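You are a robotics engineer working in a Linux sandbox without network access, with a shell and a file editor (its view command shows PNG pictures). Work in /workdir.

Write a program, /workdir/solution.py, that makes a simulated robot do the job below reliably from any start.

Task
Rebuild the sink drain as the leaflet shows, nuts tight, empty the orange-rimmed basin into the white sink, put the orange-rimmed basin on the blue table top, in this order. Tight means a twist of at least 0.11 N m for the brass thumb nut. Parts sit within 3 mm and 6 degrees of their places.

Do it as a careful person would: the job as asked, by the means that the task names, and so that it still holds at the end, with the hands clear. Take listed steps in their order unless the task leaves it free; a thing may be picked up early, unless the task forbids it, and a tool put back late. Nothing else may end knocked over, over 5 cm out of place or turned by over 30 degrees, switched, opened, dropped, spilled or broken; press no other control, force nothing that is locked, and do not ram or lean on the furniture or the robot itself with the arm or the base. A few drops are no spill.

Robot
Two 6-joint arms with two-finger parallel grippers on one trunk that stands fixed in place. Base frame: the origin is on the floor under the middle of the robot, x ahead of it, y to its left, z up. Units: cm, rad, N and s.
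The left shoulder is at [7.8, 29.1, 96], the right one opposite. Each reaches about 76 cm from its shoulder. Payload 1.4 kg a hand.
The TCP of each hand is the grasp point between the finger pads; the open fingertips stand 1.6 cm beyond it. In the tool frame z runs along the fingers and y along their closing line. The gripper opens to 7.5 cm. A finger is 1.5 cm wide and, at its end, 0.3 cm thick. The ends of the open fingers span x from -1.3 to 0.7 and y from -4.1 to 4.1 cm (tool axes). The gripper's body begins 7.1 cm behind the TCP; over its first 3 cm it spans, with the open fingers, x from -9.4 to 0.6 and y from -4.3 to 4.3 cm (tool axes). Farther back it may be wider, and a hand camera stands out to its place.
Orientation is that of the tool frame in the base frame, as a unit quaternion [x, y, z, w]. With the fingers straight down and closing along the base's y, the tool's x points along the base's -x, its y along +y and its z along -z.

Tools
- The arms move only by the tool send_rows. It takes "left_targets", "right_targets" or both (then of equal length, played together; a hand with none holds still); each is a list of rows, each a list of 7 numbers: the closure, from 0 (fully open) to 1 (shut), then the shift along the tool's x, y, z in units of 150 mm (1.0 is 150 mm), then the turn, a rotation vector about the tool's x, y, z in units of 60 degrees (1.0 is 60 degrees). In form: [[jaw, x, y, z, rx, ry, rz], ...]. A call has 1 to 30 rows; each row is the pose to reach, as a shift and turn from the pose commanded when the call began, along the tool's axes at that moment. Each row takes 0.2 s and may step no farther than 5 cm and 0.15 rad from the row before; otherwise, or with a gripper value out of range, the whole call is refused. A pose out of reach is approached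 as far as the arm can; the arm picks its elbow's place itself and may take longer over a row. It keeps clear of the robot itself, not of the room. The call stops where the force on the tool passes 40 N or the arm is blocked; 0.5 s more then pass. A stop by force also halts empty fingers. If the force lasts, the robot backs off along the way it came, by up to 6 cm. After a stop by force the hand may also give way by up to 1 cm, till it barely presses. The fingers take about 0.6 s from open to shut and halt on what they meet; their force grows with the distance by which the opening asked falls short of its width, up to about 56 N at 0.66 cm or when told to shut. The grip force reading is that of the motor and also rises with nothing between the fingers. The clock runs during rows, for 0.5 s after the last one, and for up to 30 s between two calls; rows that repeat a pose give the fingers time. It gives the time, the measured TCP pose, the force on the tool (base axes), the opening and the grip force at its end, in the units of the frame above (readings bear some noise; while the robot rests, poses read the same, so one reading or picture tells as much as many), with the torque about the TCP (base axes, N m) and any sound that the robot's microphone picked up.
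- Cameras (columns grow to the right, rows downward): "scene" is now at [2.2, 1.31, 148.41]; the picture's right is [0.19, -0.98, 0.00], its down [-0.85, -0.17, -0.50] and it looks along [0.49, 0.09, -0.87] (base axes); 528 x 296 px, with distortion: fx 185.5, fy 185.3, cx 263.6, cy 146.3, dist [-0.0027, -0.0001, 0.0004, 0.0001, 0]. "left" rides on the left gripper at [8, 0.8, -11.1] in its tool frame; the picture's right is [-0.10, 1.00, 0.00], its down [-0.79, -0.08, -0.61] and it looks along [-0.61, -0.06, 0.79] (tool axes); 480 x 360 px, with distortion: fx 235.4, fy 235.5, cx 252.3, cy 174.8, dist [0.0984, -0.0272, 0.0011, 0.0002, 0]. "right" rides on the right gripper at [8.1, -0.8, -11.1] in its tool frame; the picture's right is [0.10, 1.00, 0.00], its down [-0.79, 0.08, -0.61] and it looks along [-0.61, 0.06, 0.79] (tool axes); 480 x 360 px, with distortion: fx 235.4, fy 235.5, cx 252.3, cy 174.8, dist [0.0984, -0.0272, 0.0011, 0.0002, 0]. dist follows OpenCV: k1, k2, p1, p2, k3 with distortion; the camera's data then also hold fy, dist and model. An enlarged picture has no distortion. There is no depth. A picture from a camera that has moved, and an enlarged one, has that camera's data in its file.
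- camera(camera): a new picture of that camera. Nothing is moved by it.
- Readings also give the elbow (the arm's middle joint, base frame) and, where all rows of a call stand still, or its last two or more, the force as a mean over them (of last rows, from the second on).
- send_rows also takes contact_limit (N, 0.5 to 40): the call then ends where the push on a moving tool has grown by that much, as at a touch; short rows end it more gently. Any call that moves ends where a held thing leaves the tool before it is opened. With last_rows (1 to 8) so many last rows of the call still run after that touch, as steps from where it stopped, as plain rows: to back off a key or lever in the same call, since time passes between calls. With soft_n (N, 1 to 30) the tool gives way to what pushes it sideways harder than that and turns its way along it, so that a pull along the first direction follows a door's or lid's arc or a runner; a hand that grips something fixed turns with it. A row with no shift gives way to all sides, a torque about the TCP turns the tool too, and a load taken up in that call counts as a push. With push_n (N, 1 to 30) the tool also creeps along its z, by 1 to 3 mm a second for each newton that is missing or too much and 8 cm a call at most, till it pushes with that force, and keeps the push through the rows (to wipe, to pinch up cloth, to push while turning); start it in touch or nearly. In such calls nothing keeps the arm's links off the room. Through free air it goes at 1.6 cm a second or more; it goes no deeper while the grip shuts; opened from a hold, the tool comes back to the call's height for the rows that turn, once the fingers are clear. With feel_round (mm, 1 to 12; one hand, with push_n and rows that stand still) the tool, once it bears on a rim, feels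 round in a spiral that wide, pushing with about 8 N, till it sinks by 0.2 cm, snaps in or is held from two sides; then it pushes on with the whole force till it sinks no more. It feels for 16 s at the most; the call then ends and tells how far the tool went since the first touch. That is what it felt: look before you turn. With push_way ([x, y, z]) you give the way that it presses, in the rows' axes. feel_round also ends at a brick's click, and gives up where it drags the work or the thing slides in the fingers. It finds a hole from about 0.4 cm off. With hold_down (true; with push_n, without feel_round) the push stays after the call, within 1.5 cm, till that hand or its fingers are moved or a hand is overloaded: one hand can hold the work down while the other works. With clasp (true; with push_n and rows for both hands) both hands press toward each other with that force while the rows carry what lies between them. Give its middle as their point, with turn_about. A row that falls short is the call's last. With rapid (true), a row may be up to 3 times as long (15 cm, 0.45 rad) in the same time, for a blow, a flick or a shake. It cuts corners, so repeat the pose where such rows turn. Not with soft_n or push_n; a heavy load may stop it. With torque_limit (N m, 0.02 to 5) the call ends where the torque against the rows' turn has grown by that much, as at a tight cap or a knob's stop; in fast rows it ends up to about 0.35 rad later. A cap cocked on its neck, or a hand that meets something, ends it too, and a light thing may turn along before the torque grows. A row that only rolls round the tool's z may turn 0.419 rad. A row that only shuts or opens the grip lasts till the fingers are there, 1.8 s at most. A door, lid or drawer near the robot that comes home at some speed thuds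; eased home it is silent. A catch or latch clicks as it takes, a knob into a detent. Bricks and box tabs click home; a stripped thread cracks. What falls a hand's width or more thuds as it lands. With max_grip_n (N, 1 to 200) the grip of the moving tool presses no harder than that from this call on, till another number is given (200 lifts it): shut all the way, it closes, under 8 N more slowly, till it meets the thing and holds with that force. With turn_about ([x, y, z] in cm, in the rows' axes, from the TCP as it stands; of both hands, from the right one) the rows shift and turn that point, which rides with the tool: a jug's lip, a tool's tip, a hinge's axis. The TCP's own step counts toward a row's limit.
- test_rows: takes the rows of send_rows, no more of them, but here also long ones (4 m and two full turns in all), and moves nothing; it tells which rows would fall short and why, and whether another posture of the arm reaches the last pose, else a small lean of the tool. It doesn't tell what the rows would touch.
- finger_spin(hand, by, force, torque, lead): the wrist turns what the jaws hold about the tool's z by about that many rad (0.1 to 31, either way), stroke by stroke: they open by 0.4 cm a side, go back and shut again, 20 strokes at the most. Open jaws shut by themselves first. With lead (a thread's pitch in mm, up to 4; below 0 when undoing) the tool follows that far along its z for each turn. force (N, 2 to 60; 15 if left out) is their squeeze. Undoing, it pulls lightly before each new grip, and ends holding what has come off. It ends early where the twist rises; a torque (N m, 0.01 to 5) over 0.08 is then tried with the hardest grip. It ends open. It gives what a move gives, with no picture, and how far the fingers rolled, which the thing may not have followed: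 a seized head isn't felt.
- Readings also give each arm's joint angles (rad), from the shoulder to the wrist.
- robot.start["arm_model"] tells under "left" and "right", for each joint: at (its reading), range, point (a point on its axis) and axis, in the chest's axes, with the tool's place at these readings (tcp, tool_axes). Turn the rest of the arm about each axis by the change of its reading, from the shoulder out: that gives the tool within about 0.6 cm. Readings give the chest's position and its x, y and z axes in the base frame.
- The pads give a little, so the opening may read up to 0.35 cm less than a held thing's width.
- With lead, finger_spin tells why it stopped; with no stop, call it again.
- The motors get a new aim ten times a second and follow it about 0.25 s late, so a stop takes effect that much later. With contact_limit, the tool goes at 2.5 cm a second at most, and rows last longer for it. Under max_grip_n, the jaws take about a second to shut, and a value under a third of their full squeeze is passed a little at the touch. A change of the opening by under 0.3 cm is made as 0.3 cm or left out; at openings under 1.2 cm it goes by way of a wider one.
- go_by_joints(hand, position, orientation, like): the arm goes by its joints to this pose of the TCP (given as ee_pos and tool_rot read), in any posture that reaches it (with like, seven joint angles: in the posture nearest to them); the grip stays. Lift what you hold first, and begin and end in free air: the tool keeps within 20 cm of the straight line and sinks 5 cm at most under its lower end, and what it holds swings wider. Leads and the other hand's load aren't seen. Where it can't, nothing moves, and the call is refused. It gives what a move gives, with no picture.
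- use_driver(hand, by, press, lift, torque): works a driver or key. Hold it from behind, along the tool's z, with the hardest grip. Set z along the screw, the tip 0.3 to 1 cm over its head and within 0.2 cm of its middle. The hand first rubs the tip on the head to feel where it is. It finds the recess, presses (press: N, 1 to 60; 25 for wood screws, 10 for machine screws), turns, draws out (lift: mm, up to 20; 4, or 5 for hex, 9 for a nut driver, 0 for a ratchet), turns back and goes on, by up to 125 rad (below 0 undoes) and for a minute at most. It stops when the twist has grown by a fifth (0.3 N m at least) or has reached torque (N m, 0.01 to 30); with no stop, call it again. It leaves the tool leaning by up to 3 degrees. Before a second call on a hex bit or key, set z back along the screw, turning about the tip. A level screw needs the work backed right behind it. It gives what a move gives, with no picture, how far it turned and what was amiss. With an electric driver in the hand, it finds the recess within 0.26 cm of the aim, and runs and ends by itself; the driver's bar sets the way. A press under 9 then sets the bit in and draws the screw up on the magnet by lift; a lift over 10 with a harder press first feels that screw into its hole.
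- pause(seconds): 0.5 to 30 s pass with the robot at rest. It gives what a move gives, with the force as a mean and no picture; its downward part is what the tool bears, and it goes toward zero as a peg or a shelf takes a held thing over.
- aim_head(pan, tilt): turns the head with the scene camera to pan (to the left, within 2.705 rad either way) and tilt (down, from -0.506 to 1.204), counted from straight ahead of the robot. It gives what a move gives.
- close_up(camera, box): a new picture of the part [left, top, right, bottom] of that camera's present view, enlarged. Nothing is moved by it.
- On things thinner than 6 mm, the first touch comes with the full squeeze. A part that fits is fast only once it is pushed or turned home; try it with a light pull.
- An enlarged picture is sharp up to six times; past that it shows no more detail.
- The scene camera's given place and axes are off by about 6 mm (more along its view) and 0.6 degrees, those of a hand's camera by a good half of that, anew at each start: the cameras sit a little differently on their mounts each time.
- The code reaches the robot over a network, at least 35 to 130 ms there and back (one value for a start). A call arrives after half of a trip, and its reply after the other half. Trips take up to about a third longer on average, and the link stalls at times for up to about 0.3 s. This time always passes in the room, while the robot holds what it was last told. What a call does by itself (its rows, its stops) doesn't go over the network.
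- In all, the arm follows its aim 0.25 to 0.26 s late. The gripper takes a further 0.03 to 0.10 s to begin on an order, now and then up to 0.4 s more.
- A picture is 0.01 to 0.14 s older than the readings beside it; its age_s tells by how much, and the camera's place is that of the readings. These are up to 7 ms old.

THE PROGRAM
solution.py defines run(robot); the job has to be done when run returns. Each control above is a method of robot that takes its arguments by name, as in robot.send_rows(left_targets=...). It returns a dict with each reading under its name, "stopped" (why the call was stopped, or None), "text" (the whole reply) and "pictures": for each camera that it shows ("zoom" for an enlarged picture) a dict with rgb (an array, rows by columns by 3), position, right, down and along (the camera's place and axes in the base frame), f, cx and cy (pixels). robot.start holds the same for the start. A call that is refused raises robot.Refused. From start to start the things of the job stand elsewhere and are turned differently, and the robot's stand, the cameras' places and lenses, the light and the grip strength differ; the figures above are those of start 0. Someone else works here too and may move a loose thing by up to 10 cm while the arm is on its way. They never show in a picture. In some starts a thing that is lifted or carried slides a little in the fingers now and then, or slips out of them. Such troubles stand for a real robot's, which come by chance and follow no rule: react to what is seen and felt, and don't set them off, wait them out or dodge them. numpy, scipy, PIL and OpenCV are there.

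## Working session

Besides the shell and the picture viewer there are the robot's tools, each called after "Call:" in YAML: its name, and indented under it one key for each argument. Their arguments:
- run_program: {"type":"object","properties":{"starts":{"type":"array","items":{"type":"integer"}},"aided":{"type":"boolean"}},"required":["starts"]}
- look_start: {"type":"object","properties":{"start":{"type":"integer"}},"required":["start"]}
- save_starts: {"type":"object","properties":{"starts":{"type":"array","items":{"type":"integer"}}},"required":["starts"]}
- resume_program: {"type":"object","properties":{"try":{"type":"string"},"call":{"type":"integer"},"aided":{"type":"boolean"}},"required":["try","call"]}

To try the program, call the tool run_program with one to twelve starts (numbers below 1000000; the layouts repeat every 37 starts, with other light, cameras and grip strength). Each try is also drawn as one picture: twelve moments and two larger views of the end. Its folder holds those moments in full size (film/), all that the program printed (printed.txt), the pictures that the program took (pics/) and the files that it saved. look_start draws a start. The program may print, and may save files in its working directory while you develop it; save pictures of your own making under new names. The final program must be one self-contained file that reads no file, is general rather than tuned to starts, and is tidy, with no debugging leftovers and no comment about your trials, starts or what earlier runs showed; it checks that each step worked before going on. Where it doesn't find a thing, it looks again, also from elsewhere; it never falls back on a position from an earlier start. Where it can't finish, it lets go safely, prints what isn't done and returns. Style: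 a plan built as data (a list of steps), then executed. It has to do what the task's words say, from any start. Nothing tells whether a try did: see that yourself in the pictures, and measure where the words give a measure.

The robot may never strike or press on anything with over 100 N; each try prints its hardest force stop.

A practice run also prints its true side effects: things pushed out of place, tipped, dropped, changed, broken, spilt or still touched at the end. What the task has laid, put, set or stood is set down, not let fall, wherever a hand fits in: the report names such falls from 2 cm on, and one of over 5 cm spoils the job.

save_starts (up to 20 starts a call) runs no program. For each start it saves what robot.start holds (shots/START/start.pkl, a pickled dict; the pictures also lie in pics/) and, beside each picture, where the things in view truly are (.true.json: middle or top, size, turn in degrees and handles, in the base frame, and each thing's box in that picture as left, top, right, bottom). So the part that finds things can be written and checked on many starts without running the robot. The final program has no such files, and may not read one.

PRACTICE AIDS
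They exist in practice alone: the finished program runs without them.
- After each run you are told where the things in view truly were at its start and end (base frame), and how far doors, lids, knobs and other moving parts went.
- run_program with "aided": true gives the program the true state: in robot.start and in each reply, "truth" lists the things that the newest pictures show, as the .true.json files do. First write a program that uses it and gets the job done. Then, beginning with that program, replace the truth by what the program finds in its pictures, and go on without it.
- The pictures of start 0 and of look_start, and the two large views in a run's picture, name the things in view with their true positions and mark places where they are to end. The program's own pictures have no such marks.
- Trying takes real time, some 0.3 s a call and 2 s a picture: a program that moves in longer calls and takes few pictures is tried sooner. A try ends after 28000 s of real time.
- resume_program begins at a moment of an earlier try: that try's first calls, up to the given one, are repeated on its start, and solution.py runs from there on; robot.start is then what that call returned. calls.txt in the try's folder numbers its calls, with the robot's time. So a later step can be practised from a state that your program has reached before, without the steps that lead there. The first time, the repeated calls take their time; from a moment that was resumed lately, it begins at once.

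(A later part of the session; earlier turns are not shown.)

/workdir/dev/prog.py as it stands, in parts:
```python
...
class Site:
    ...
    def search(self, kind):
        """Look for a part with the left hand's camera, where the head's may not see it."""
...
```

```bash
cd /workdir; cat > dev/nutscan.py <<'EOF'
import re, glob, sys
for d in sorted(glob.glob('/workdir/runs/0[4-9]*_start*')):
    try: L = open(d + '/lines.txt').read().split('\n')
    except: continue
    groups = []
    for l in L:
        if 'best_stroke' in l:
            m = re.search(r'= \((\w) ([\d.]+) \(([-\d.]+)', l)
            groups.append([m.groups() if m else None, [], l])
        elif ' stroke ' in l and groups:
            groups[-1][1].append(l)
    for g, S, first in groups:
        if not S: continue
        def nuts(l):
            return {n: (float(z), float(y)) for n, z, y in re.findall(r'(nut2?)\[\s*[-\d.]+\s+[-\d.]+\s+([\d.]+)\s*\] y([-\d.]+)', l)}
        N = [nuts(first)] + [nuts(l) for l in S]
        name = max(N[-1], key=lambda n: sum(abs(a.get(n,(0,0))[1] - b.get(n,(0,0))[1]) for a, b in zip(N, N[1:]))) if N[-1] else None
        pat = ''.join('.' if 'True' in l else 'S' for l in S)
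        if name is None:
            print(d[-14:], g, pat); continue
        try:
            turns = [(a[name][1] - b[name][1] + 20) % 360 - 20 for a, b in zip(N, N[1:])]
        except KeyError:
            print(d[-14:], g, pat); continue
        heads = [float(re.search(r'heading ([-\d.]+)', l).group(1)) for l in S]
        st = [(round((float(g[2]) - h) * 57.3), round(t)) for h, t, p in zip(heads, turns, pat) if p == 'S'] if g else ''
        print(d.split('/')[-1], g, pat, 'tot', round(sum(turns)), 'z', N[-1][name][0], st)
EOF
python3 dev/nutscan.py
```

```text
041_start10 ('L', '0.22', '0.91') ...........S..SS tot 2178 z 67.5 [(41, 41), (40, 39), (54, 35)]
041_start10 ('L', '0.30', '0.76') .............SS tot 2182 z 67.5 [(151, 124), (15, 0)]
041_start13 ('L', '0.22', '0.94') .............SS tot 2181 z 67.5 [(125, 118), (38, 3)]
041_start13 ('L', '0.30', '0.80') ..............SS tot 2178 z 67.5 [(29, 5), (30, 2)]
041_start4 ('R', '0.30', '1.89') .............SS tot 2180 z 67.5 [(143, 118), (20, 6)]
041_start4 ('R', '0.22', '1.75') ..............SS tot 2181 z 67.5 [(29, 5), (31, 2)]
041_start5 ('R', '0.30', '1.94') ..............SS tot 2185 z 67.5 [(31, 7), (34, 3)]
041_start5 ('R', '0.22', '1.79') .............SS tot 2176 z 67.5 [(143, 117), (16, 1)]
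041_start7 ('L', '0.22', '0.75') .............SS tot 2182 z 67.5 [(144, 136), (10, 4)]
041_start7 ('R', '0.22', '1.87') ..............SS tot 2176 z 67.5 [(33, 8), (34, 1)]
041_start8 ('L', '0.22', '0.77') .............SS tot 2181 z 67.5 [(145, 120), (13, 2)]
041_start8 ('L', '0.30', '0.64') .............SS tot 2175 z 67.5 [(129, 123), (40, 2)]
043_start1 ('L', '0.22', '0.74') .............SS tot 2181 z 67.5 [(129, 126), (40, 2)]
043_start1 ('R', '0.22', '1.84') .............SS tot 2182 z 67.5 [(132, 127), (45, 3)]
043_start12 ('L', '0.22', '0.94') ............S.SS tot 2182 z 67.5 [(41, 41), (154, 128), (21, 2)]
043_start12 ('L', '0.38', '0.62') ................SS tot 2180 z 67.5 [(44, 45), (45, 4)]
043_start2 ('R', '0.30', '1.75') ................SS tot 2183 z 67.5 [(9, 7), (14, 5)]
043_start2 ('R', '0.22', '1.81') ..............SS tot 2181 z 67.5 [(26, 3), (27, 1)]
043_start6 ('L', '0.22', '0.76') .............SS tot 2181 z 67.5 [(150, 125), (18, 3)]
043_start6 ('L', '0.30', '0.63') .............SS tot 2181 z 67.5 [(145, 119), (16, 4)]
043_start8 ('L', '0.22', '0.77') .............SS tot 2181 z 67.5 [(147, 120), (13, 2)]
043_start8 ('L', '0.30', '0.64') .............SS tot 2180 z 67.5 [(136, 127), (46, 0)]
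047_start11 ('L', '0.30', '0.64') .............SS tot 2183 z 67.5 [(145, 140), (18, 6)]
047_start11 ('R', '0.30', '1.85') .............SS tot 2174 z 67.5 [(132, 105), (2, 4)]
047_start14 ('L', '0.30', '0.83') .............SS tot 2177 z 67.5 [(35, 36), (119, 102)]
047_start14 ('L', '0.30', '0.71') .............SS tot 2181 z 67.5 [(155, 130), (22, 2)]
047_start16 ('R', '0.30', '1.86') ..............SS tot 2213 z 67.5 [(38, 13), (42, 4)]
047_start16 ('R', '0.30', '1.71') . tot 337 z 67.5 []
047_start17 ('L', '0.30', '0.73') ..............SS tot 2193 z 67.5 [(41, 16), (3, 0)]
047_start17 ('R', '0.30', '1.88') .............SS tot 2178 z 67.5 [(153, 127), (20, 1)]
047_start18 ('L', '0.30', '0.87') .............SS tot 2177 z 67.5 [(37, 36), (101, 83)]
047_start18 ('L', '0.30', '0.73') ..............SS tot 2184 z 67.5 [(3, 0), (36, 0)]
047_start19 ('L', '0.30', '0.62') ............S..SS tot 2181 z 67.5 [(25, 18), (32, 6), (33, 2)]
047_start19 ('R', '0.30', '1.83') .............SS tot 2189 z 67.5 [(155, 128), (35, 14)]
047_start3 ('L', '0.30', '0.94') .............SS tot 2207 z 67.5 [(146, 120), (44, 30)]
047_start3 ('L', '0.30', '0.80') .............SS tot 2178 z 67.5 [(140, 113), (52, 4)]
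048_start41 ('R', '0.30', '1.86') ..........S...SS tot 2179 z 67.5 [(91, 92), (52, 46), (7, 2)]
048_start41 ('R', '0.30', '1.72') .............SS tot 2179 z 67.5 [(150, 124), (19, 3)]
048_start42 ('R', '0.30', '1.95') ..........S..SS tot 2183 z 67.5 [(96, 85), (97, 92), (128, 119)]
048_start42 ('R', '0.30', '1.80') .............SS tot 2181 z 67.5 [(144, 117), (20, 6)]
048_start46 ('L', '0.30', '0.55') .............SS tot 2066 z 67.5 [(15, 13), (18, 12)]
048_start46 ('L', '0.30', '0.35') ..............SS tot 2187 z 67.5 [(26, 14), (36, 8)]
048_start52 ('L', '0.30', '0.67') .............SS tot 2179 z 67.5 [(155, 130), (21, 0)]
048_start52 ('L', '0.30', '0.56') .............SS tot 2194 z 67.5 [(130, 123), (60, 19)]
048_start53 ('R', '0.30', '1.91') ..............SS tot 2221 z 67.5 [(43, 12), (73, 30)]
048_start53 ('R', '0.30', '1.76') ..............SS tot 2202 z 67.5 [(33, 8), (54, 22)]
052_start74 ('L', '0.30', '0.75') .............SS tot 2184 z 67.5 [(28, 28), (107, 98)]
052_start74 ('R', '0.30', '1.87') .............SS tot 2177 z 67.5 [(155, 128), (21, 1)]
052_start75 ('L', '0.30', '0.73') .............SS tot 2180 z 67.5 [(129, 125), (1, 0)]
052_start75 ('R', '0.30', '1.85') .............SS tot 2183 z 67.5 [(132, 125), (3, 6)]
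052_start76 ('R', '0.30', '1.76') ................SS tot 2186 z 67.5 [(16, 14), (25, 8)]
052_start76 ('R', '0.30', '1.83') ..............SS tot 2180 z 67.5 [(28, 5), (30, 2)]
052_start77 ('L', '0.30', '0.91') ........................... tot 4286 z 67.6 []
052_start77 ('L', '0.30', '0.91') ........................... tot 4243 z 67.5 []
052_start77 ('L', '0.30', '0.91') ........................... tot 4286 z 67.6 []
052_start77 ('L', '0.30', '0.91') ........................... tot 4334 z 67.6 []
052_start77 ('L', '0.30', '0.91') ........................... tot 4260 z 67.5 []
052_start77 ('L', '0.30', '0.91') ........................... tot 4266 z 67.5 []
052_start78 ('R', '0.30', '1.89') ..............SS tot 2204 z 67.5 [(45, 14), (54, 8)]
052_start78 ('R', '0.30', '1.76') .............SS tot 2177 z 67.5 [(156, 131), (23, 2)]
052_start79 ('R', '0.30', '1.95') ........S.....SS tot 2193 z 67.5 [(97, 97), (32, 25), (45, 12)]
052_start79 ('R', '0.30', '1.80') .............SS tot 2178 z 67.5 [(143, 116), (11, 3)]
052_start81 ('L', '0.30', '0.77') ..............SS tot 2190 z 67.5 [(12, 12), (25, 12)]
052_start81 ('R', '0.30', '1.89') ..............SS tot 2178 z 67.5 [(27, 5), (30, 0)]
053_start82 ('L', '0.30', '0.77') .............SS tot 2179 z 67.5 [(158, 132), (25, 3)]
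053_start82 ('L', '0.30', '0.64') ..............SS tot 2186 z 67.5 [(1, 1), (46, 4)]
053_start83 ('L', '0.30', '0.55') .............SS tot 2178 z 67.5 [(16, 13), (147, 110)]
053_start83 ('L', '0.30', '0.36') ..............SS tot 2179 z 67.5 [(26, 8), (28, 2)]
053_start84 ('L', '0.30', '0.91') .............SS tot 2182 z 67.5 [(142, 116), (8, 2)]
053_start84 ('L', '0.30', '0.76') .............SS tot 2189 z 67.5 [(150, 127), (19, 1)]
053_start85 ('L', '0.30', '0.62') ..........S...SS tot 2193 z 67.5 [(23, 22), (138, 112), (23, 10)]
053_start85 ('R', '0.30', '1.84') .............SS tot 2189 z 67.5 [(132, 125), (58, 15)]
053_start86 ('L', '0.30', '0.97') .............SS tot 2183 z 67.5 [(42, 40), (105, 84)]
053_start86 ('L', '0.38', '0.64') .................SS tot 2199 z 67.5 [(25, 9), (26, 2)]
053_start87 ('L', '0.30', '0.95') .............SS tot 2179 z 67.5 [(124, 118), (37, 3)]
053_start87 ('L', '0.30', '0.81') .............SS tot 2186 z 67.5 [(150, 124), (14, 0)]
053_start88 ('L', '0.30', '0.85') ..............SS tot 2191 z 67.5 [(42, 15), (1, 3)]
053_start88 ('L', '0.30', '0.72') .............SS tot 2179 z 67.5 [(139, 113), (7, 4)]
053_start89 ('L', '0.30', '0.69') .............SS tot 2182 z 67.5 [(142, 115), (10, 4)]
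053_start89 ('L', '0.30', '0.58') .............SS tot 2182 z 67.5 [(132, 122), (48, 6)]
055_start115 ('R', '0.30', '1.89') .............SS tot 2183 z 67.5 [(143, 136), (22, 8)]
055_start115 ('R', '0.30', '1.75') .............SS tot 2177 z 67.5 [(159, 132), (25, 1)]
055_start116 ('R', '0.30', '1.93') .............SS tot 2213 z 67.5 [(159, 146), (25, 0)]
055_start116 ('R', '0.30', '1.77') .............SS tot 2175 z 67.5 [(125, 116), (37, 2)]
055_start117 ('L', '0.30', '0.78') .............SS tot 2176 z 67.5 [(32, 32), (117, 105)]
055_start117 ('L', '0.30', '0.65') .............SS tot 2180 z 67.5 [(145, 120), (11, 2)]
055_start118 ('L', '0.30', '0.77') ...........S..SS tot 2177 z 67.5 [(31, 23), (29, 26), (99, 93)]
055_start118 ('R', '0.30', '1.89') .............SS tot 2178 z 67.5 [(121, 114), (33, 3)]
055_start119 ('L', '0.30', '0.78') ...........S..SS tot 2189 z 67.5 [(29, 30), (100, 93), (25, 12)]
055_start119 ('L', '0.30', '0.65') .............SS tot 2188 z 67.5 [(152, 123), (17, 0)]
055_start120 ('L', '0.30', '0.52') .............SS tot 2183 z 67.5 [(136, 129), (3, 2)]
055_start120 ('L', '0.38', '0.43') .............SS tot 2202 z 67.5 [(133, 125), (52, 10)]
055_start121 ('L', '0.30', '0.89') .............SS tot 2185 z 67.5 [(150, 122), (18, 5)]
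055_start121 ('L', '0.30', '0.74') .............SS tot 2179 z 67.5 [(144, 118), (10, 3)]
055_start122 ('L', '0.30', '0.60') ............S.SS tot 2179 z 67.5 [(21, 19), (131, 106), (21, 2)]
055_start122 ('R', '0.30', '1.82') ..............SS tot 2179 z 67.5 [(28, 5), (30, 0)]
059_start135 ('R', '0.38', '1.75') ................SS tot 2208 z 67.5 [(95, 46), (5, 0)]
059_start135 ('R', '0.30', '1.82') ..............SS tot 2186 z 67.5 [(42, 13), (50, 9)]
059_start21 ('L', '0.30', '0.86') .............SS tot 2190 z 67.5 [(146, 120), (23, 12)]
059_start21 ('L', '0.30', '0.72') .............SS tot 2175 z 67.5 [(125, 119), (3, 1)]
059_start24 ('R', '0.38', '1.77') ................SS tot 2196 z 67.5 [(28, 24), (45, 18)]
059_start24 ('R', '0.30', '1.85') ...........S..SS tot 2190 z 67.5 [(48, 51), (128, 102), (53, 14)]
059_start33 ('L', '0.30', '0.61') ............S.SS tot 2180 z 67.5 [(27, 21), (115, 107), (26, 2)]
059_start33 ('L', '0.30', '0.50') .............SS tot 2178 z 67.5 [(137, 130), (4, 2)]
059_start35 ('L', '0.30', '0.88') .............SS tot 2193 z 67.5 [(143, 137), (25, 15)]
059_start35 ('R', '0.30', '1.89') ..............SS tot 2209 z 67.5 [(64, 38), (19, 0)]
059_start61 ('R', '0.38', '1.77') ................SS tot 2181 z 67.5 [(23, 19), (24, 3)]
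059_start61 ('R', '0.30', '1.84') .............SS tot 2191 z 67.5 [(131, 124), (56, 15)]
059_start72 ('L', '0.30', '0.88') .............SS tot 2181 z 67.5 [(144, 136), (11, 4)]
059_start72 ('R', '0.30', '1.90') ..............SS tot 2209 z 67.5 [(29, 6), (62, 31)]
059_start98 ('R', '0.38', '1.77') ................SS tot 2212 z 67.5 [(50, 46), (56, 6)]
059_start98 ('R', '0.30', '1.84') .............SS tot 2179 z 67.5 [(113, 106), (29, 4)]
060_start100 ('L', '0.30', '0.69') .............SS tot 2184 z 67.5 [(145, 119), (15, 5)]
060_start100 ('R', '0.30', '1.96') .............SS tot 2181 z 67.5 [(133, 119), (3, 5)]
060_start101 ('R', '0.30', '1.90') .............SS tot 2218 z 67.5 [(100, 99), (54, 42)]
060_start101 ('R', '0.30', '1.76') .............SS tot 2180 z 67.5 [(159, 132), (33, 6)]
060_start102 ('L', '0.30', '0.20') ........................SS tot 2219 z 67.5 [(2, 3), (49, 39)]
060_start102 ('R', '0.30', '1.83') .............SS tot 2177 z 67.5 [(141, 114), (6, 2)]
060_start103 ('L', '0.30', '0.78') .............SS tot 2184 z 67.5 [(105, 106), (16, 3)]
060_start103 ('L', '0.30', '0.64') ..............SS tot 2212 z 67.5 [(34, 9), (37, 3)]
060_start172 ('R', '0.38', '1.77') ................SS tot 2201 z 67.5 [(46, 42), (2, 0)]
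060_start172 ('R', '0.30', '0.54') .....................................SS tot 2180 z 67.5 [(29, 4), (32, 3)]
060_start209 ('R', '0.38', '1.87') .......S......S.SS tot 2209 z 67.5 [(89, 90), (95, 88), (88, 79), (58, 15)]
060_start209 ('R', '0.30', '0.54') ........................................SS tot 2177 z 67.5 [(22, 20), (23, 2)]
060_start98 ('R', '0.38', '1.77') ................SS tot 2223 z 67.5 [(77, 59), (21, 4)]
060_start98 ('R', '0.30', '0.54') ........................................SS tot 2176 z 67.5 [(25, 13), (26, 3)]
060_start99 ('L', '0.30', '0.67') .............SS tot 2182 z 67.5 [(146, 141), (13, 3)]
060_start99 ('L', '0.30', '0.56') ..............SS tot 2179 z 67.5 [(34, 7), (36, 3)]
063_start104 ('L', '0.30', '0.97') .............SS tot 2197 z 67.5 [(144, 137), (18, 6)]
063_start104 ('L', '0.30', '0.74') ...............SS tot 2178 z 67.5 [(15, 2), (18, 3)]
063_start105 ('L', '0.30', '0.74') .............SS tot 2175 z 67.5 [(29, 27), (111, 102)]
063_start105 ('L', '0.30', '0.62') .............SS tot 2180 z 67.5 [(143, 117), (10, 4)]
063_start109 ('L', '0.30', '0.90') .......S......SS tot 2182 z 67.5 [(38, 30), (100, 92), (34, 3)]
063_start109 ('R', '0.30', '1.93') .............SS tot 2175 z 67.5 [(115, 110), (25, 0)]
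063_start246 ('R', '0.38', '1.76') ................SS tot 2183 z 67.5 [(26, 23), (26, 3)]
063_start246 ('R', '0.30', '0.52') .......................................SS tot 2180 z 67.5 [(17, 13), (20, 5)]
063_start94 ('R', '0.46', '1.75') ................SS tot 2182 z 67.5 [(19, 17), (22, 4)]
063_start94 ('R', '0.30', '1.82') ..............SS tot 2179 z 67.5 [(31, 8), (32, 0)]
063_start95 ('L', '0.30', '0.86') .............SS tot 2182 z 67.5 [(147, 123), (14, 1)]
063_start95 ('L', '0.30', '0.72') .............SS tot 2176 z 67.5 [(129, 123), (2, 1)]
063_start96 ('L', '0.30', '0.69') ...........S.S.SS tot 2180 z 67.5 [(24, 19), (24, 20), (129, 103), (41, 3)]
063_start96 ('L', '0.30', '0.57') .............SS tot 2179 z 67.5 [(146, 134), (12, 2)]
063_start97 ('L', '0.30', '0.94') ..........S...SS tot 2183 z 67.5 [(40, 39), (131, 104), (49, 7)]
063_start97 ('L', '0.30', '0.80') .............SS tot 2204 z 67.5 [(147, 134), (27, 16)]
064_start106 ('R', '0.30', '1.86') .............SS tot 2217 z 67.5 [(143, 133), (13, 6)]
064_start106 ('R', '0.30', '1.72') .............SS tot 2188 z 67.5 [(120, 112), (43, 12)]
064_start107 ('L', '0.30', '0.63') ..............SS tot 2213 z 67.5 [(57, 31), (15, 5)]
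064_start107 ('L', '0.30', '0.52') .............SS tot 2176 z 67.5 [(135, 111), (12, 1)]
064_start108 ('L', '0.30', '0.78') .............SS tot 2187 z 67.5 [(156, 130), (29, 9)]
064_start108 ('L', '0.30', '0.65') .............SS tot 2178 z 67.5 [(142, 117), (10, 3)]
064_start123 ('L', '0.30', '0.95') .............SS tot 2204 z 67.5 [(146, 120), (38, 26)]
064_start123 ('L', '0.38', '0.62') ................SS tot 2178 z 67.5 [(41, 42), (41, 3)]
064_start124 ('L', '0.30', '0.92') ..............SS tot 2180 z 67.5 [(34, 8), (35, 2)]
064_start124 ('L', '0.30', '0.79') .............SS tot 2179 z 67.5 [(140, 134), (7, 2)]
064_start125 ('L', '0.30', '0.83') .............SS tot 2176 z 67.5 [(34, 34), (118, 103)]
064_start125 ('L', '0.30', '0.71') ..............SS tot 2191 z 67.5 [(26, 3), (32, 4)]
064_start126 ('L', '0.30', '0.69') .............SS tot 2183 z 67.5 [(128, 120), (2, 6)]
064_start126 ('L', '0.38', '0.58') .............SS tot 2179 z 67.5 [(144, 116), (54, 3)]
064_start127 ('R', '0.30', '1.86') .............SS tot 2183 z 67.5 [(140, 113), (15, 5)]
064_start127 ('R', '0.30', '1.72') .............SS tot 2177 z 67.5 [(117, 107), (29, 1)]
065_start128 ('L', '0.30', '0.74') .........SS tot 1464 z 67.6 [(28, 26), (31, 22)]
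065_start128 ('R', '0.30', '1.87') .............SS tot 2179 z 67.5 [(153, 128), (19, 1)]
065_start129 ('L', '0.30', '0.86') .............SS tot 2184 z 67.5 [(144, 119), (12, 3)]
065_start129 ('L', '0.30', '0.71') .............SS tot 2179 z 67.5 [(122, 116), (34, 3)]
065_start130 ('L', '0.30', '0.60') ..........SS tot 1601 z 67.6 [(24, 17), (22, 13)]
065_start130 ('R', '0.30', '1.80') ..............SS tot 2189 z 67.5 [(34, 7), (48, 11)]
065_start148 ('L', '0.30', '0.76') .............SS tot 2183 z 67.5 [(144, 118), (11, 2)]
065_start148 ('R', '0.30', '1.89') .............SS tot 2179 z 67.5 [(124, 111), (36, 3)]
065_start149 ('L', '0.30', '0.77') .............SS tot 2180 z 67.5 [(133, 129), (32, 5)]
065_start149 ('R', '0.30', '1.91') .............SS tot 2180 z 67.5 [(142, 115), (9, 4)]
065_start150 ('R', '0.30', '1.76') ................SS tot 2210 z 67.5 [(10, 8), (44, 34)]
065_start150 ('R', '0.30', '1.83') .............SS tot 2176 z 67.5 [(157, 129), (23, 1)]
065_start151 ('L', '0.30', '0.95') .............SS tot 2177 z 67.5 [(39, 39), (101, 81)]
065_start151 ('L', '0.30', '0.81') .............SS tot 2177 z 67.5 [(149, 142), (13, 0)]
065_start152 ('R', '0.30', '1.91') ..............SS tot 2182 z 67.5 [(30, 5), (33, 2)]
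065_start152 ('R', '0.30', '1.77') .............SS tot 2178 z 67.5 [(117, 107), (31, 3)]
```

```bash
cd /workdir; cat dev/src/c_hand.py
```

```text
# ------------------------------------------------------------------ an arm with its hand and camera

class Hand:
    """Moves one arm in true coordinates, and learns how these differ from its readings."""

    # joint zeros, shift of the whole arm, give under weight, camera's shift and turn
    SPREAD = np.r_[0.03, 0.03, 0.03, 0.06, 0.06, 0.08, [2.0] * 3, 0.002, 0.003, 0.01, 0.01, [0.4] * 3, [0.006] * 3]

    def __init__(self, link, name):
        self.link, self.name, self.side = link, name, SIDE[name]
        self.errors = np.zeros(len(self.SPREAD))
        self.mount = self.reading().inverse() @ View(link.first["pictures"][name]).read
        self.white = None
        self.sightings = []
        self.tip_in_camera = None
        self.closure = float(np.clip(1 - self.gap / FULL_GAP, 0, 1))
        self.load = self.held = None            # what it holds, and that thing's pose in the tool frame
        self.failed = []                        # poses at which the work on the present part went wrong
        self.command = self.aim = self.reading()
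        self.goal = self.pose()
        self.lag = np.zeros(3)                  # added to the commanded place, to make up for friction

    # ---- readings and the model

    def reading(self):
        last = self.link.last
        return Pose(last[self.name + "_ee_pos"], Rotation.from_quat(last[self.name + "_tool_rot"]).as_matrix())

    @property
    def gap(self):
        return float(self.link.last[self.name + "_finger_gap"])

    def joints(self):
        return np.delete(np.array(self.link.last[self.name + "_joint angles"], float), 2)

    def joints_at(self, reading):
        """Joint angles for a pose near the present one, also where the elbow is nearly straight."""
        q = self.joints()
        for _ in range(4):
            points, axes, pose = chain(self.side, q)
            jacobian = np.vstack([np.cross(axes, pose.p - points).T, 20 * axes.T])
            miss = np.r_[reading.p - pose.p, 20 * turn_of(reading.R @ pose.R.T)]
            q = q + np.linalg.solve(jacobian.T @ jacobian + 0.01 * np.eye(6), jacobian.T @ miss)
        return q

    def joint_errors(self, moments, errors):
        return errors[:6] + np.r_[0, errors[9:13] * moments[1:5], 0]

    def true_pose(self, q, errors=None, moments=None):
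        errors = self.errors if errors is None else errors
        moments = weight_moments(self.side, q) if moments is None else moments
        return forward(self.side, q + self.joint_errors(moments, errors)).shifted(errors[6:9])

    def true_mount(self, errors=None):
        errors = self.errors if errors is None else errors
        return Pose(self.mount.p + errors[13:16], turn(errors[16:19]) @ self.mount.R)

    def pose(self):
        return self.true_pose(self.joints_at(self.reading()))

    def joints_for(self, pose):
        q = inverse(self.side, pose.shifted(-self.errors[6:9]))
        return None if q is None else q - self.joint_errors(weight_moments(self.side, q), self.errors)

    def room(self, pose):
        """Above 0 where the arm can take the pose; about 0.3 is ample."""
        q = self.joints_for(pose)
        room = joint_room(q)
        if room < -0.1 or pose.p[0] > 38:
            return room
        return min(room, (body_clearance(forward(self.side, q)) - 0.5) / 10)

    def bearing(self, point):
        """The heading from the arm's root to a point."""
        x, y, _ = point - arm_root(self.side)
        return float(np.arctan2(y, x))

    # ---- pictures and calibration

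    def look(self, around=None):
        """A picture of the hand's camera; enlarged round some points, if given."""
        if around is None:
            view = View(self.link.picture(self.name), self.white)
        else:
            whole = View(self.link.first["pictures"][self.name])
            whole.camera = self.pose() @ self.true_mount()
            view = View(self.link.picture(self.name, whole.box_round(around, 4.0)), self.white)
        view.joints = self.joints_at(view.read @ self.mount.inverse())
        view.solids = hand_solids(round(self.gap, 1))
        view.tool = self.true_pose(view.joints)
        view.camera = view.tool @ self.true_mount()
        return view

    def find_tips(self):
        """Measure where the fingers' ends are for the camera, from two openings.  True if these agree."""
        seen = []
        for gap in (2.0, FULL_GAP):
            self.set_gap(gap, rows=3)
            view = self.look(self.pose()([[0.7, y, z] for y in (-4.8, 4.8) for z in (3.5, -1.0)]))
            for which in (-1, 1):
                end = finger_corner(view, which, self.gap)
                if end is None:
                    return False
                seen.append((which, self.gap, (end - view.middle) / view.focal))

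        def misses(x):
            ends = np.array([x[:3] + self.mount.R.T @ [0.7, which * (gap / 2 + x[3]), 0.0]
                             for which, gap, _ in seen])
            slant = np.array([[0, which * gap / 2 * x[4]] for which, gap, _ in seen])
            return np.r_[(ends[:, :2] + slant - ends[:, 2:] * [ray for *_, ray in seen]).ravel(), (x[3] - 0.3) * 0.1]

        found = least_squares(misses, np.r_[self.mount.inverse()(TIP), 0.3, 0.0])
        if np.abs(found.fun).max() > 0.04 or norm(self.mount(found.x[:3]) - TIP) > 1.6:
            return False
        self.tip_in_camera = found.x[:3]
        return True

    def note(self, view, drain, studs):
        """Keep a sighting of the drain, with the direction of its studs if they were seen."""
        unmodelled = np.diag([0.12, 0.12, 0.12, 0.006, 0.006]) ** 2
        covariance = np.linalg.inv(drain.weight / 4 + np.diag([1e-3, 1e-3, 1e-3, 1.0, 1.0])) + unmodelled
        whiten = np.diag([0.0] * 5 + [0.0 if studs is None else 100.0])
        whiten[:5, :5] = np.linalg.inv(np.linalg.cholesky(covariance))
        seen = view.camera.inverse() @ drain.pose.with_yaw(0.0 if studs is None else studs - np.pi / 2)
        self.sightings.append((view.joints, weight_moments(self.side, view.joints), seen, whiten))

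    def calibrate(self, drain):
        """Fit the arm's errors to all sightings so far."""
        home = inverse(self.side, Pose([35.0, 15.0 * self.side, 85.0], FINGERS_DOWN))
        home_moments, home_place = weight_moments(self.side, home), forward(self.side, home).p

        def misses(x):
            errors = x * self.SPREAD
            mount = self.true_mount(errors)
            out = [x, (self.true_pose(home, errors, home_moments).p - home_place) / [1.6, 1.6, 0.6]]
            if self.tip_in_camera is not None:
                out.append((mount(self.tip_in_camera) - TIP) / 0.01)
            for q, moments, seen, whiten in self.sightings:
                thing = self.true_pose(q, errors, moments) @ mount @ seen
                out.append(whiten @ np.r_[thing.p - drain, -thing.axis[1], thing.axis[0], thing.yaw])
            return np.concatenate(out)

        self.errors = least_squares(misses, self.errors / self.SPREAD, loss="soft_l1", f_scale=2.0,
                                    max_nfev=15).x * self.SPREAD
        self.goal = self.pose()

    # ---- moving

    def send(self, readings, **options):
        """Send poses, given as they should read, to the arm.  True if none was cut short."""
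        commands = [self.command]
        for self.aim in readings:
            commands += commands[-1].steps_to(self.aim.shifted(self.lag), 4.8, 0.145)
        for first in range(1, len(commands), 30):
            steps = [self.command.inverse() @ command for command in commands[first:first + 30]]
            rows = [[self.closure] + np.r_[step.p / 15, turn_of(step.R) * 3 / np.pi].tolist() for step in steps]
            reply = self.link.call("send_rows", **{self.name + "_targets": rows}, **options)
            if reply["stopped"] or "out of reach" in reply["text"]:
                self.command = self.aim = self.reading()
                self.goal, self.lag = self.pose(), np.zeros(3)
                return False
            self.command = commands[first + len(steps) - 1]
        return True

    def reading_for(self, pose):
        q = self.joints_for(pose)
        if q is None:
            raise Trouble("a pose is out of the %s arm's reach" % self.name)
        return forward(self.side, q)

    def follow(self, poses, speed, rest=0, **options):
        """Go through true poses on straight lines, at speed cm/s."""
        readings = [self.aim]
        for pose in poses:
            readings += readings[-1].steps_to(self.reading_for(pose), 0.2 * speed, min(0.13, 0.015 * speed))
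        self.goal = poses[-1]
        return self.send(readings[1:] + readings[-1:] * rest, **options)

    def move(self, pose, speed=12.0, rest=0, **options):
        return self.follow([pose], speed, rest, **options)

    def way_to(self, pose):
        """The poses that the hand passes when all joints turn evenly to a pose."""
        start, end = self.joints_at(self.aim), self.joints_for(pose)
        if joint_room(end) < -0.05:
            raise Trouble("a pose is out of the %s arm's reach" % self.name)
        count = int(max(np.abs(end - start).max() / 0.08, norm(pose.p - self.goal.p) / 2.5)) + 1
        return [self.true_pose(start + (end - start) * k / count) for k in range(1, count)] + [pose]

    def creep(self, pose, point=TIP, gain=(0.5, 0.5, 0.5)):
        """A short step to a pose; what a point of the hand then falls short goes into the next command."""
        if not self.move(pose, 2.5):
            raise Trouble("the %s hand was stopped" % self.name)
        miss = pose(point) - self.pose()(point)
        self.lag += np.clip(miss, -0.6, 0.6) * gain
        return miss

    def ask_gap(self, gap):
        """Give the fingers a new opening with the next move."""
        self.closure = float(np.clip(1 - gap / FULL_GAP, 0, 1))

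    def set_gap(self, gap, rows=2, **options):
        self.ask_gap(gap)
        return self.send([self.aim] * rows, **options)

    def holds(self):
        """Whether something keeps the fingers from the opening that was asked for."""
        return self.load is not None and abs(self.gap - FULL_GAP * (1 - self.closure)) > 0.17


class Link:
    """The robot, with its latest readings."""

    def __init__(self, robot):
        self.robot, self.first, self.last = robot, robot.start, robot.start

    def call(self, control, **arguments):
        try:
            reply = getattr(self.robot, control)(**arguments)
        except self.robot.Refused as refusal:
            raise Trouble("%s was refused: %s" % (control, refusal)) from None
        if "left_ee_pos" in reply:
            self.last = reply
        return reply

    def picture(self, camera, box=None):
        if box is None:
            return self.call("camera", camera=camera)["pictures"][camera]
        return self.call("close_up", camera=camera, box=box)["pictures"]["zoom"]
```

```bash
cd /workdir; cat dev/src/f_basin.py dev/src/g_plan.py
```

```text
# ------------------------------------------------------------------ the basin

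BASIN_SHAPE = np.vstack([circle(radius, z, 24)
                         for radius, z in ((BASIN_RADIUS, 10.2), (14.5, BASIN_HEIGHT), (12.2, 5.0), (10.7, 0.0))])
LIP = np.array([14.0, 0.0, 11.5])
BASIN_WEIGHT, USUAL_WATER = 2.5, 4.2        # N
RIM_DEPTH = 5.8
CARRY_Z = 79.0
POUR_Z = 70.0
BRINK, DRY_TILT, FULL_TILT = 0.7, 1.36, 1.55        # no water runs yet; the last has run; the tilt that is aimed for
THROW = np.array([2.8, -0.25, 0.0])         # where the stream lands, from the lip

# the tilt in each row: poured faster, the stream is wider than the drain; slower, it runs down the basin's wall
POUR_TILTS = np.interp(np.arange(1, 37), (0, 2, 4, 21, 30, 34, 36), (BRINK, 0.785, 0.835, 1.09, 1.28, 1.38, FULL_TILT))

# the grip's angle from the lip, the lip's direction, and how far past the drain the lip is before the tilt begins
POURS = [(grip, direction, ahead) for grip in np.radians([-150, -142, -135, -127])
         for direction in np.radians(np.arange(-97.5, -40, 7.5)) for ahead in (10.0, 4.0)]


def rim_grip(depth=RIM_DEPTH):
    """The tool's pose astride the rim on the basin's x axis, slanting in under its skirt."""
    along = np.array([-np.sin(0.65), 0.0, -np.cos(0.65)])
    closing = np.array([np.cos(0.65), 0.0, -np.sin(0.65)])
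    R = np.c_[np.cross(closing, along), closing, along] @ rot_y(-0.36)
    return Pose(np.array([14.2, 0.0, 10.85]) + depth * along, R) @ Pose(-TIP)


def sags(hand, q, basin, water):
    """How far the joints give under the basin at a pose: for its own weight, and for so much water."""
    points, axes, _ = chain(hand.side, q)
    downhill = -basin.R[2, :2] / max(np.sin(basin.tilt), 1e-6)
    gathered = np.interp(basin.tilt, (0, 0.2, 0.4, 1.3), (0, 4.2, 6.1, 10.5))
    pool = np.r_[downhill * gathered, min(3.3, 0.8 + 3 * basin.tilt)]
    levers = basin([5.5 * UP, pool])[:, None] - hand.errors[6:9] - points
    moments = 0.01 * (levers[..., 0] * axes[:, 1] - levers[..., 1] * axes[:, 0])
    return moments * JOINT_GIVE * [[BASIN_WEIGHT], [water * ramp(basin.tilt, 1.45, 0.95)]]


def basin_margin(site, hand, basin, held):
    """Above 0 where the arm can hold the basin at a pose, and both keep clear of everything."""
    tool = basin @ held.inverse()
    q = hand.joints_for(tool)
    if joint_room(q) < 0:
        return -1.0
    joints = chain(hand.side, q)[0]
    arm = np.vstack([np.linspace(joints[k], joints[k + 1], 6) for k in (1, 2, 3)] + [wrist_points(hand.side, q)])
    shape, body = basin(BASIN_SHAPE), tool(BODY_POINTS)
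    command = q - sags(hand, q, basin, USUAL_WATER).sum(0)

    def off_other_arm(points):
        return level_distance(points, arm_root(-hand.side)).min() - 6.5

    clear = min(site.off_tap(np.vstack([shape, body])) - 1.5, site.off_tap(arm) - 5.0, site.before_leaflet(shape).min(),
                off_other_arm(shape), off_other_arm(body) - 1.0, off_other_arm(arm) - 5.0,
                (np.abs(shape) - CHEST).max(1).min(), shape[:, 0].min() - 12.0, body_clearance(tool),
                body_clearance(forward(hand.side, command)),
                body[:, 2].min() - RIM_Z - 1.5, arm[:, 2].min() - RIM_Z - 6.0,
                np.linalg.norm(shape[:, None] - arm, axis=-1).min() - 5.0)
    return min(joint_room(q), joint_room(command), clear / 15)


def tilted(site, pour, tilt):
    """The basin's pose, its x axis through the grip, that sends the stream into the drain."""
    grip, direction, ahead = pour
    R = rot_z(direction)
    lip = site.drain + R[:, 0] * np.interp(tilt, (0, BRINK, 1.3, FULL_TILT), (ahead + 2.8, 0.0, 0.0, 1.8)) - R @ THROW
    basin = Pose(lip - R @ rot_y(tilt) @ LIP, R @ rot_y(tilt) @ rot_z(grip))
    points = basin(BASIN_SHAPE)
    least = np.maximum(max(POUR_Z, CARRY_Z - 13 * tilt), RIM_Z + 2.5 - 2.0 * np.maximum(0, site.in_sink(points) - 2.0))
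    return basin.shifted(UP * (least - points[:, 2]).max())


def between(first, last):
    """Even steps from one pose of the basin to another."""
    return first.steps_to(last, 5.0, 0.25)


def least_margin(site, hand, poses, floor=0.0):
    least, held = 1.0, rim_grip().inverse()
    for pose in poses:
        least = min(least, basin_margin(site, hand, pose, held))
        if least <= floor:
            break
    return least


def plan_pour(site, hand, foot, tabs):
    """Where to grip the basin and how to tilt it, with the widest margins: the grip's direction and the pour."""
    tilts = (FULL_TILT, 0.0, BRINK, 1.27, 0.98, 0.35)
    pours = [(least_margin(site, hand, (tilted(site, pour, tilt) for tilt in tilts)), pour) for pour in POURS]
    best = (0.0, None)
    for margin, pour in sorted(pours, key=lambda choice: -choice[0]):
        if margin <= best[0]:
            break
        over_sink = tilted(site, pour, 0.0)
        for yaw in np.arange(-np.pi, np.pi, 0.1):
            place = Pose(foot, rot_z(yaw))
            if abs(wrap(yaw - tabs, np.pi)) > 0.6 and hand.room(place @ rim_grip(-4.0)) > 0.05:
                lifted = place.shifted(UP * (CARRY_Z - TABLE_Z))
                merit = (min(margin, least_margin(site, hand, [place, lifted] + between(lifted, over_sink), best[0]))
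                         - 0.01 * abs(wrap(yaw - over_sink.yaw)))
                best = (merit, (yaw, pour)) if merit > best[0] else best
    if best[1] is None:
        raise Trouble("the arm cannot pour from where the basin stands")
    return best[1]


def find_basin(site):
    if not site.sight_basin():
        raise Trouble("the basin was not found")
    return site.basin


def grip_basin(site):
    """Shut the right hand on the basin's rim.  Gives the pour that this grip was chosen for."""
    hand = site.hands["right"]
    foot = find_basin(site)
    hand.ask_gap(5.0)
    site.go_to_see(hand, foot + BASIN_HEIGHT * UP, 0.0, 0.8, 36.0)
    view = hand.look()
    foot = site.basin_in(view)
    if foot is None:
        raise Trouble("the basin is not where it was seen")
    yaw, pour = plan_pour(site, hand, foot, find_tabs(view, foot))
    place = Pose(foot, rot_z(yaw))
    site.travel(hand, place @ rim_grip(-4.0))
    hand.creep(place @ rim_grip(-3.0))
    found = fit(hand.look(), "basin", place, 0.5, 0.01)
    if not found.good(0.5, 0.1) or norm(found.pose.p - place.p) > 2.5:
        raise Trouble("the basin is not where it was seen")
    place = Pose(found.pose.p, place.R)
    for depth in (-1.5, 0.5, 2.5, 4.3, RIM_DEPTH):
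        miss = hand.creep(place @ rim_grip(depth))
    site.basin_way, hand.held = [place], hand.pose().inverse() @ place
    hand.set_gap(0.0, rows=3, max_grip_n=200)
    if norm(miss) > 0.8 or not 1.5 < hand.gap < 3.4:
        raise Trouble("the fingers missed the basin's rim")
    hand.load = "basin"
    return pour


def under_load(site, hand, basin, share=1.0):
    """The command with which the arm, bearing a share of the basin's weight, has it at a pose."""
    q = hand.joints_for(basin @ hand.held.inverse())
    if q is None:
        raise Trouble("the basin is out of the arm's reach")
    return forward(hand.side, q - share * sags(hand, q, basin, site.water).sum(0))


def carry(site, poses, shares=1.0):
    """Take the basin through poses, one in each row.  True if the arm was not stopped."""
    hand = site.hands["right"]
    done = hand.send([under_load(site, hand, *step) for step in zip(poses, np.broadcast_to(shares, len(poses)))])
    if done:
        hand.goal = poses[-1] @ hand.held.inverse()
    elif np.isscalar(shares):
        hand.command = hand.aim = under_load(site, hand, hand.goal @ hand.held)
    return done


def shift_weight(site, first, last, lift=0.0):
    """Change the share of the standing basin's weight that the arm bears.  True if it was not stopped."""
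    return all(carry(site, [site.basin_way[0].shifted(UP * lift * ramp(share, 0.67, 1.0)) for share in shares], shares)
               for shares in np.linspace(first, last, 7)[1:].reshape(3, 2))


def carry_to(site, pose, speed=8.0, watch=False):
    """Take the basin to a pose on a straight line, in short calls, between which the grip is checked."""
    hand = site.hands["right"]
    for _ in range(3):
        poses, whole = (hand.goal @ hand.held).steps_to(pose, 0.2 * speed, 0.01 * speed), True
        while poses and whole and hand.holds():
            poses, whole = poses[8:], carry(site, poses[:8])
            if watch:
                sight_basin_held(hand)
        if whole:
            return
    raise Trouble("the arm was stopped with the basin")


def weigh(site, hand):
    """Tell from how far the joints give how much water the basin holds."""
    q = hand.joints_at(hand.reading())
    own, each_newton = sags(hand, q, hand.pose() @ hand.held, 1.0)
    give = q - hand.joints_at(hand.command) - own
    site.water = max(0.0, float(give @ each_newton / (each_newton @ each_newton)))


def sight_basin_held(hand):
    """See by its far rim how the basin has swung in the fingers, and take that into account."""
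    view = hand.look()
    pivot = view.tool(-UP)
    found = fit(view, "basin", view.tool @ hand.held, 0.1, (0.03, 0.1),
                lambda points: np.linalg.norm(points - pivot, axis=1) > 19, pivot)
    held = view.tool.inverse() @ found.pose
    if not found.good(0.3, 0.1) or hand.gap < 1.5 or norm(held.axis - rim_grip().inverse().axis) > 0.25:
        raise Trouble("the basin slid in the fingers")
    hand.held = held


def pour_out(site, pour):
    """Lift the gripped basin, bring it over the sink, and tilt it evenly till it is empty."""
    hand, place = site.hands["right"], site.basin_way[0]
    if not shift_weight(site, 0.0, 1.0, lift=1.2):
        hand.load = None
        raise Trouble("the arm was stopped as it took the basin's weight")
    for height in (2.5, CARRY_Z - TABLE_Z):
        carry_to(site, place.shifted(UP * height), 3.0, watch=True)
        weigh(site, hand)
    site.basin_way.append(place.shifted(UP * (CARRY_Z - TABLE_Z)))
    for tilt in (0.0, BRINK / 2, BRINK):
        carry_to(site, tilted(site, pour, tilt), watch=True)
        site.basin_way.append(tilted(site, pour, tilt))
    whole = carry(site, [tilted(site, pour, tilt) for tilt in POUR_TILTS])
    site.link.call("pause", seconds=3.0)
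    reached = (hand.pose() @ hand.held).tilt
    site.basin_way += [tilted(site, pour, tilt) for tilt in (1.0, 1.28) if tilt < reached]
    sight_basin_held(hand)
    if not whole or (hand.pose() @ hand.held).tilt < DRY_TILT:
        raise Trouble("the basin was not tilted far enough")
    site.water = 0.0


def set_basin_down(site):
    """Take the basin back the way it came, set it down, and draw the fingers off its rim."""
    hand = site.hands["right"]
    if not site.basin_way:
        return
    while len(site.basin_way) > 1:
        carry_to(site, site.basin_way[-1])
        site.basin_way.pop()
    carry_to(site, site.basin_way[0].shifted(UP * 0.3), 3.0)
    if hand.holds():
        shift_weight(site, 1.0, 0.0)
    hand.load, site.basin_way = None, []
    hand.set_gap(5.0, rows=3)
    hand.move(hand.goal @ rim_grip().inverse() @ rim_grip(-4.0), 5.0)


def empty_basin(site):
    for tries_left in (3, 2, 1, 0):
        try:
            return pour_out(site, grip_basin(site))
        except Trouble as trouble:
            if not tries_left:
                raise
            print("Going at it again, as %s." % trouble)
            set_basin_down(site)


def put_basin_down(site):
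    """Set the basin down where it stood, and check that it stands there."""
    set_basin_down(site)
    foot = find_basin(site)
    if abs(foot[1] - site.drain[1]) > TABLE_SIDE - 5 or site.in_sink(foot) > -8:
        raise Trouble("the basin does not stand on the table top")


# ------------------------------------------------------------------ the plan

def clear_hands(site):
    for hand in site.hands.values():
        site.park(hand)


PLAN = [
    ("find the drain", find_drain, ()),
    ("calibrate the right arm", calibrate, ("right",)),
    ("calibrate the left arm", calibrate, ("left",)),
    ("put in the trap cup", put_in, ("cup",)),
    ("put in the float ball and centre it", put_in, ("ball", MIDDLE, centre_ball)),
    ("put in the seal ring", put_in, ("ring",)),
    ("put in the dip funnel", put_in, ("funnel",)),
    ("put in the hair sieve", put_in, ("sieve",)),
    ("put on the grate", put_in, ("grate",)),
    ("put on the first nut and tighten it", put_in, ("nut", STUDS[0], tighten)),
    ("put on the second nut and tighten it", put_in, ("nut", STUDS[1], tighten)),
    ("empty the basin into the sink", empty_basin, ()),
    ("put the basin on the table top", put_basin_down, ()),
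    ("take the hands away", clear_hands, ()),
]


def give_up(site):
    """Set down whatever is held, and take the hands away."""
    for hand in site.hands.values():
        try:
            if hand.name == "right":
                set_basin_down(site)
            if hand.holds():
                set_aside(site, hand)
            hand.load = None
            site.park(hand)
        except Trouble as trouble:
            print("The %s hand is not clear: %s." % (hand.name, trouble))


def run(robot):
    site = Site(robot)
    for done, (_, step, arguments) in enumerate(PLAN):
        try:
            step(site, *arguments)
        except Exception as trouble:        # whatever it is, the hands must not stay as they are
            give_up(site)
            print("Stopped, as %s.  Not done: %s." % (trouble, "; ".join(name for name, *_ in PLAN[done:])))
            return
```

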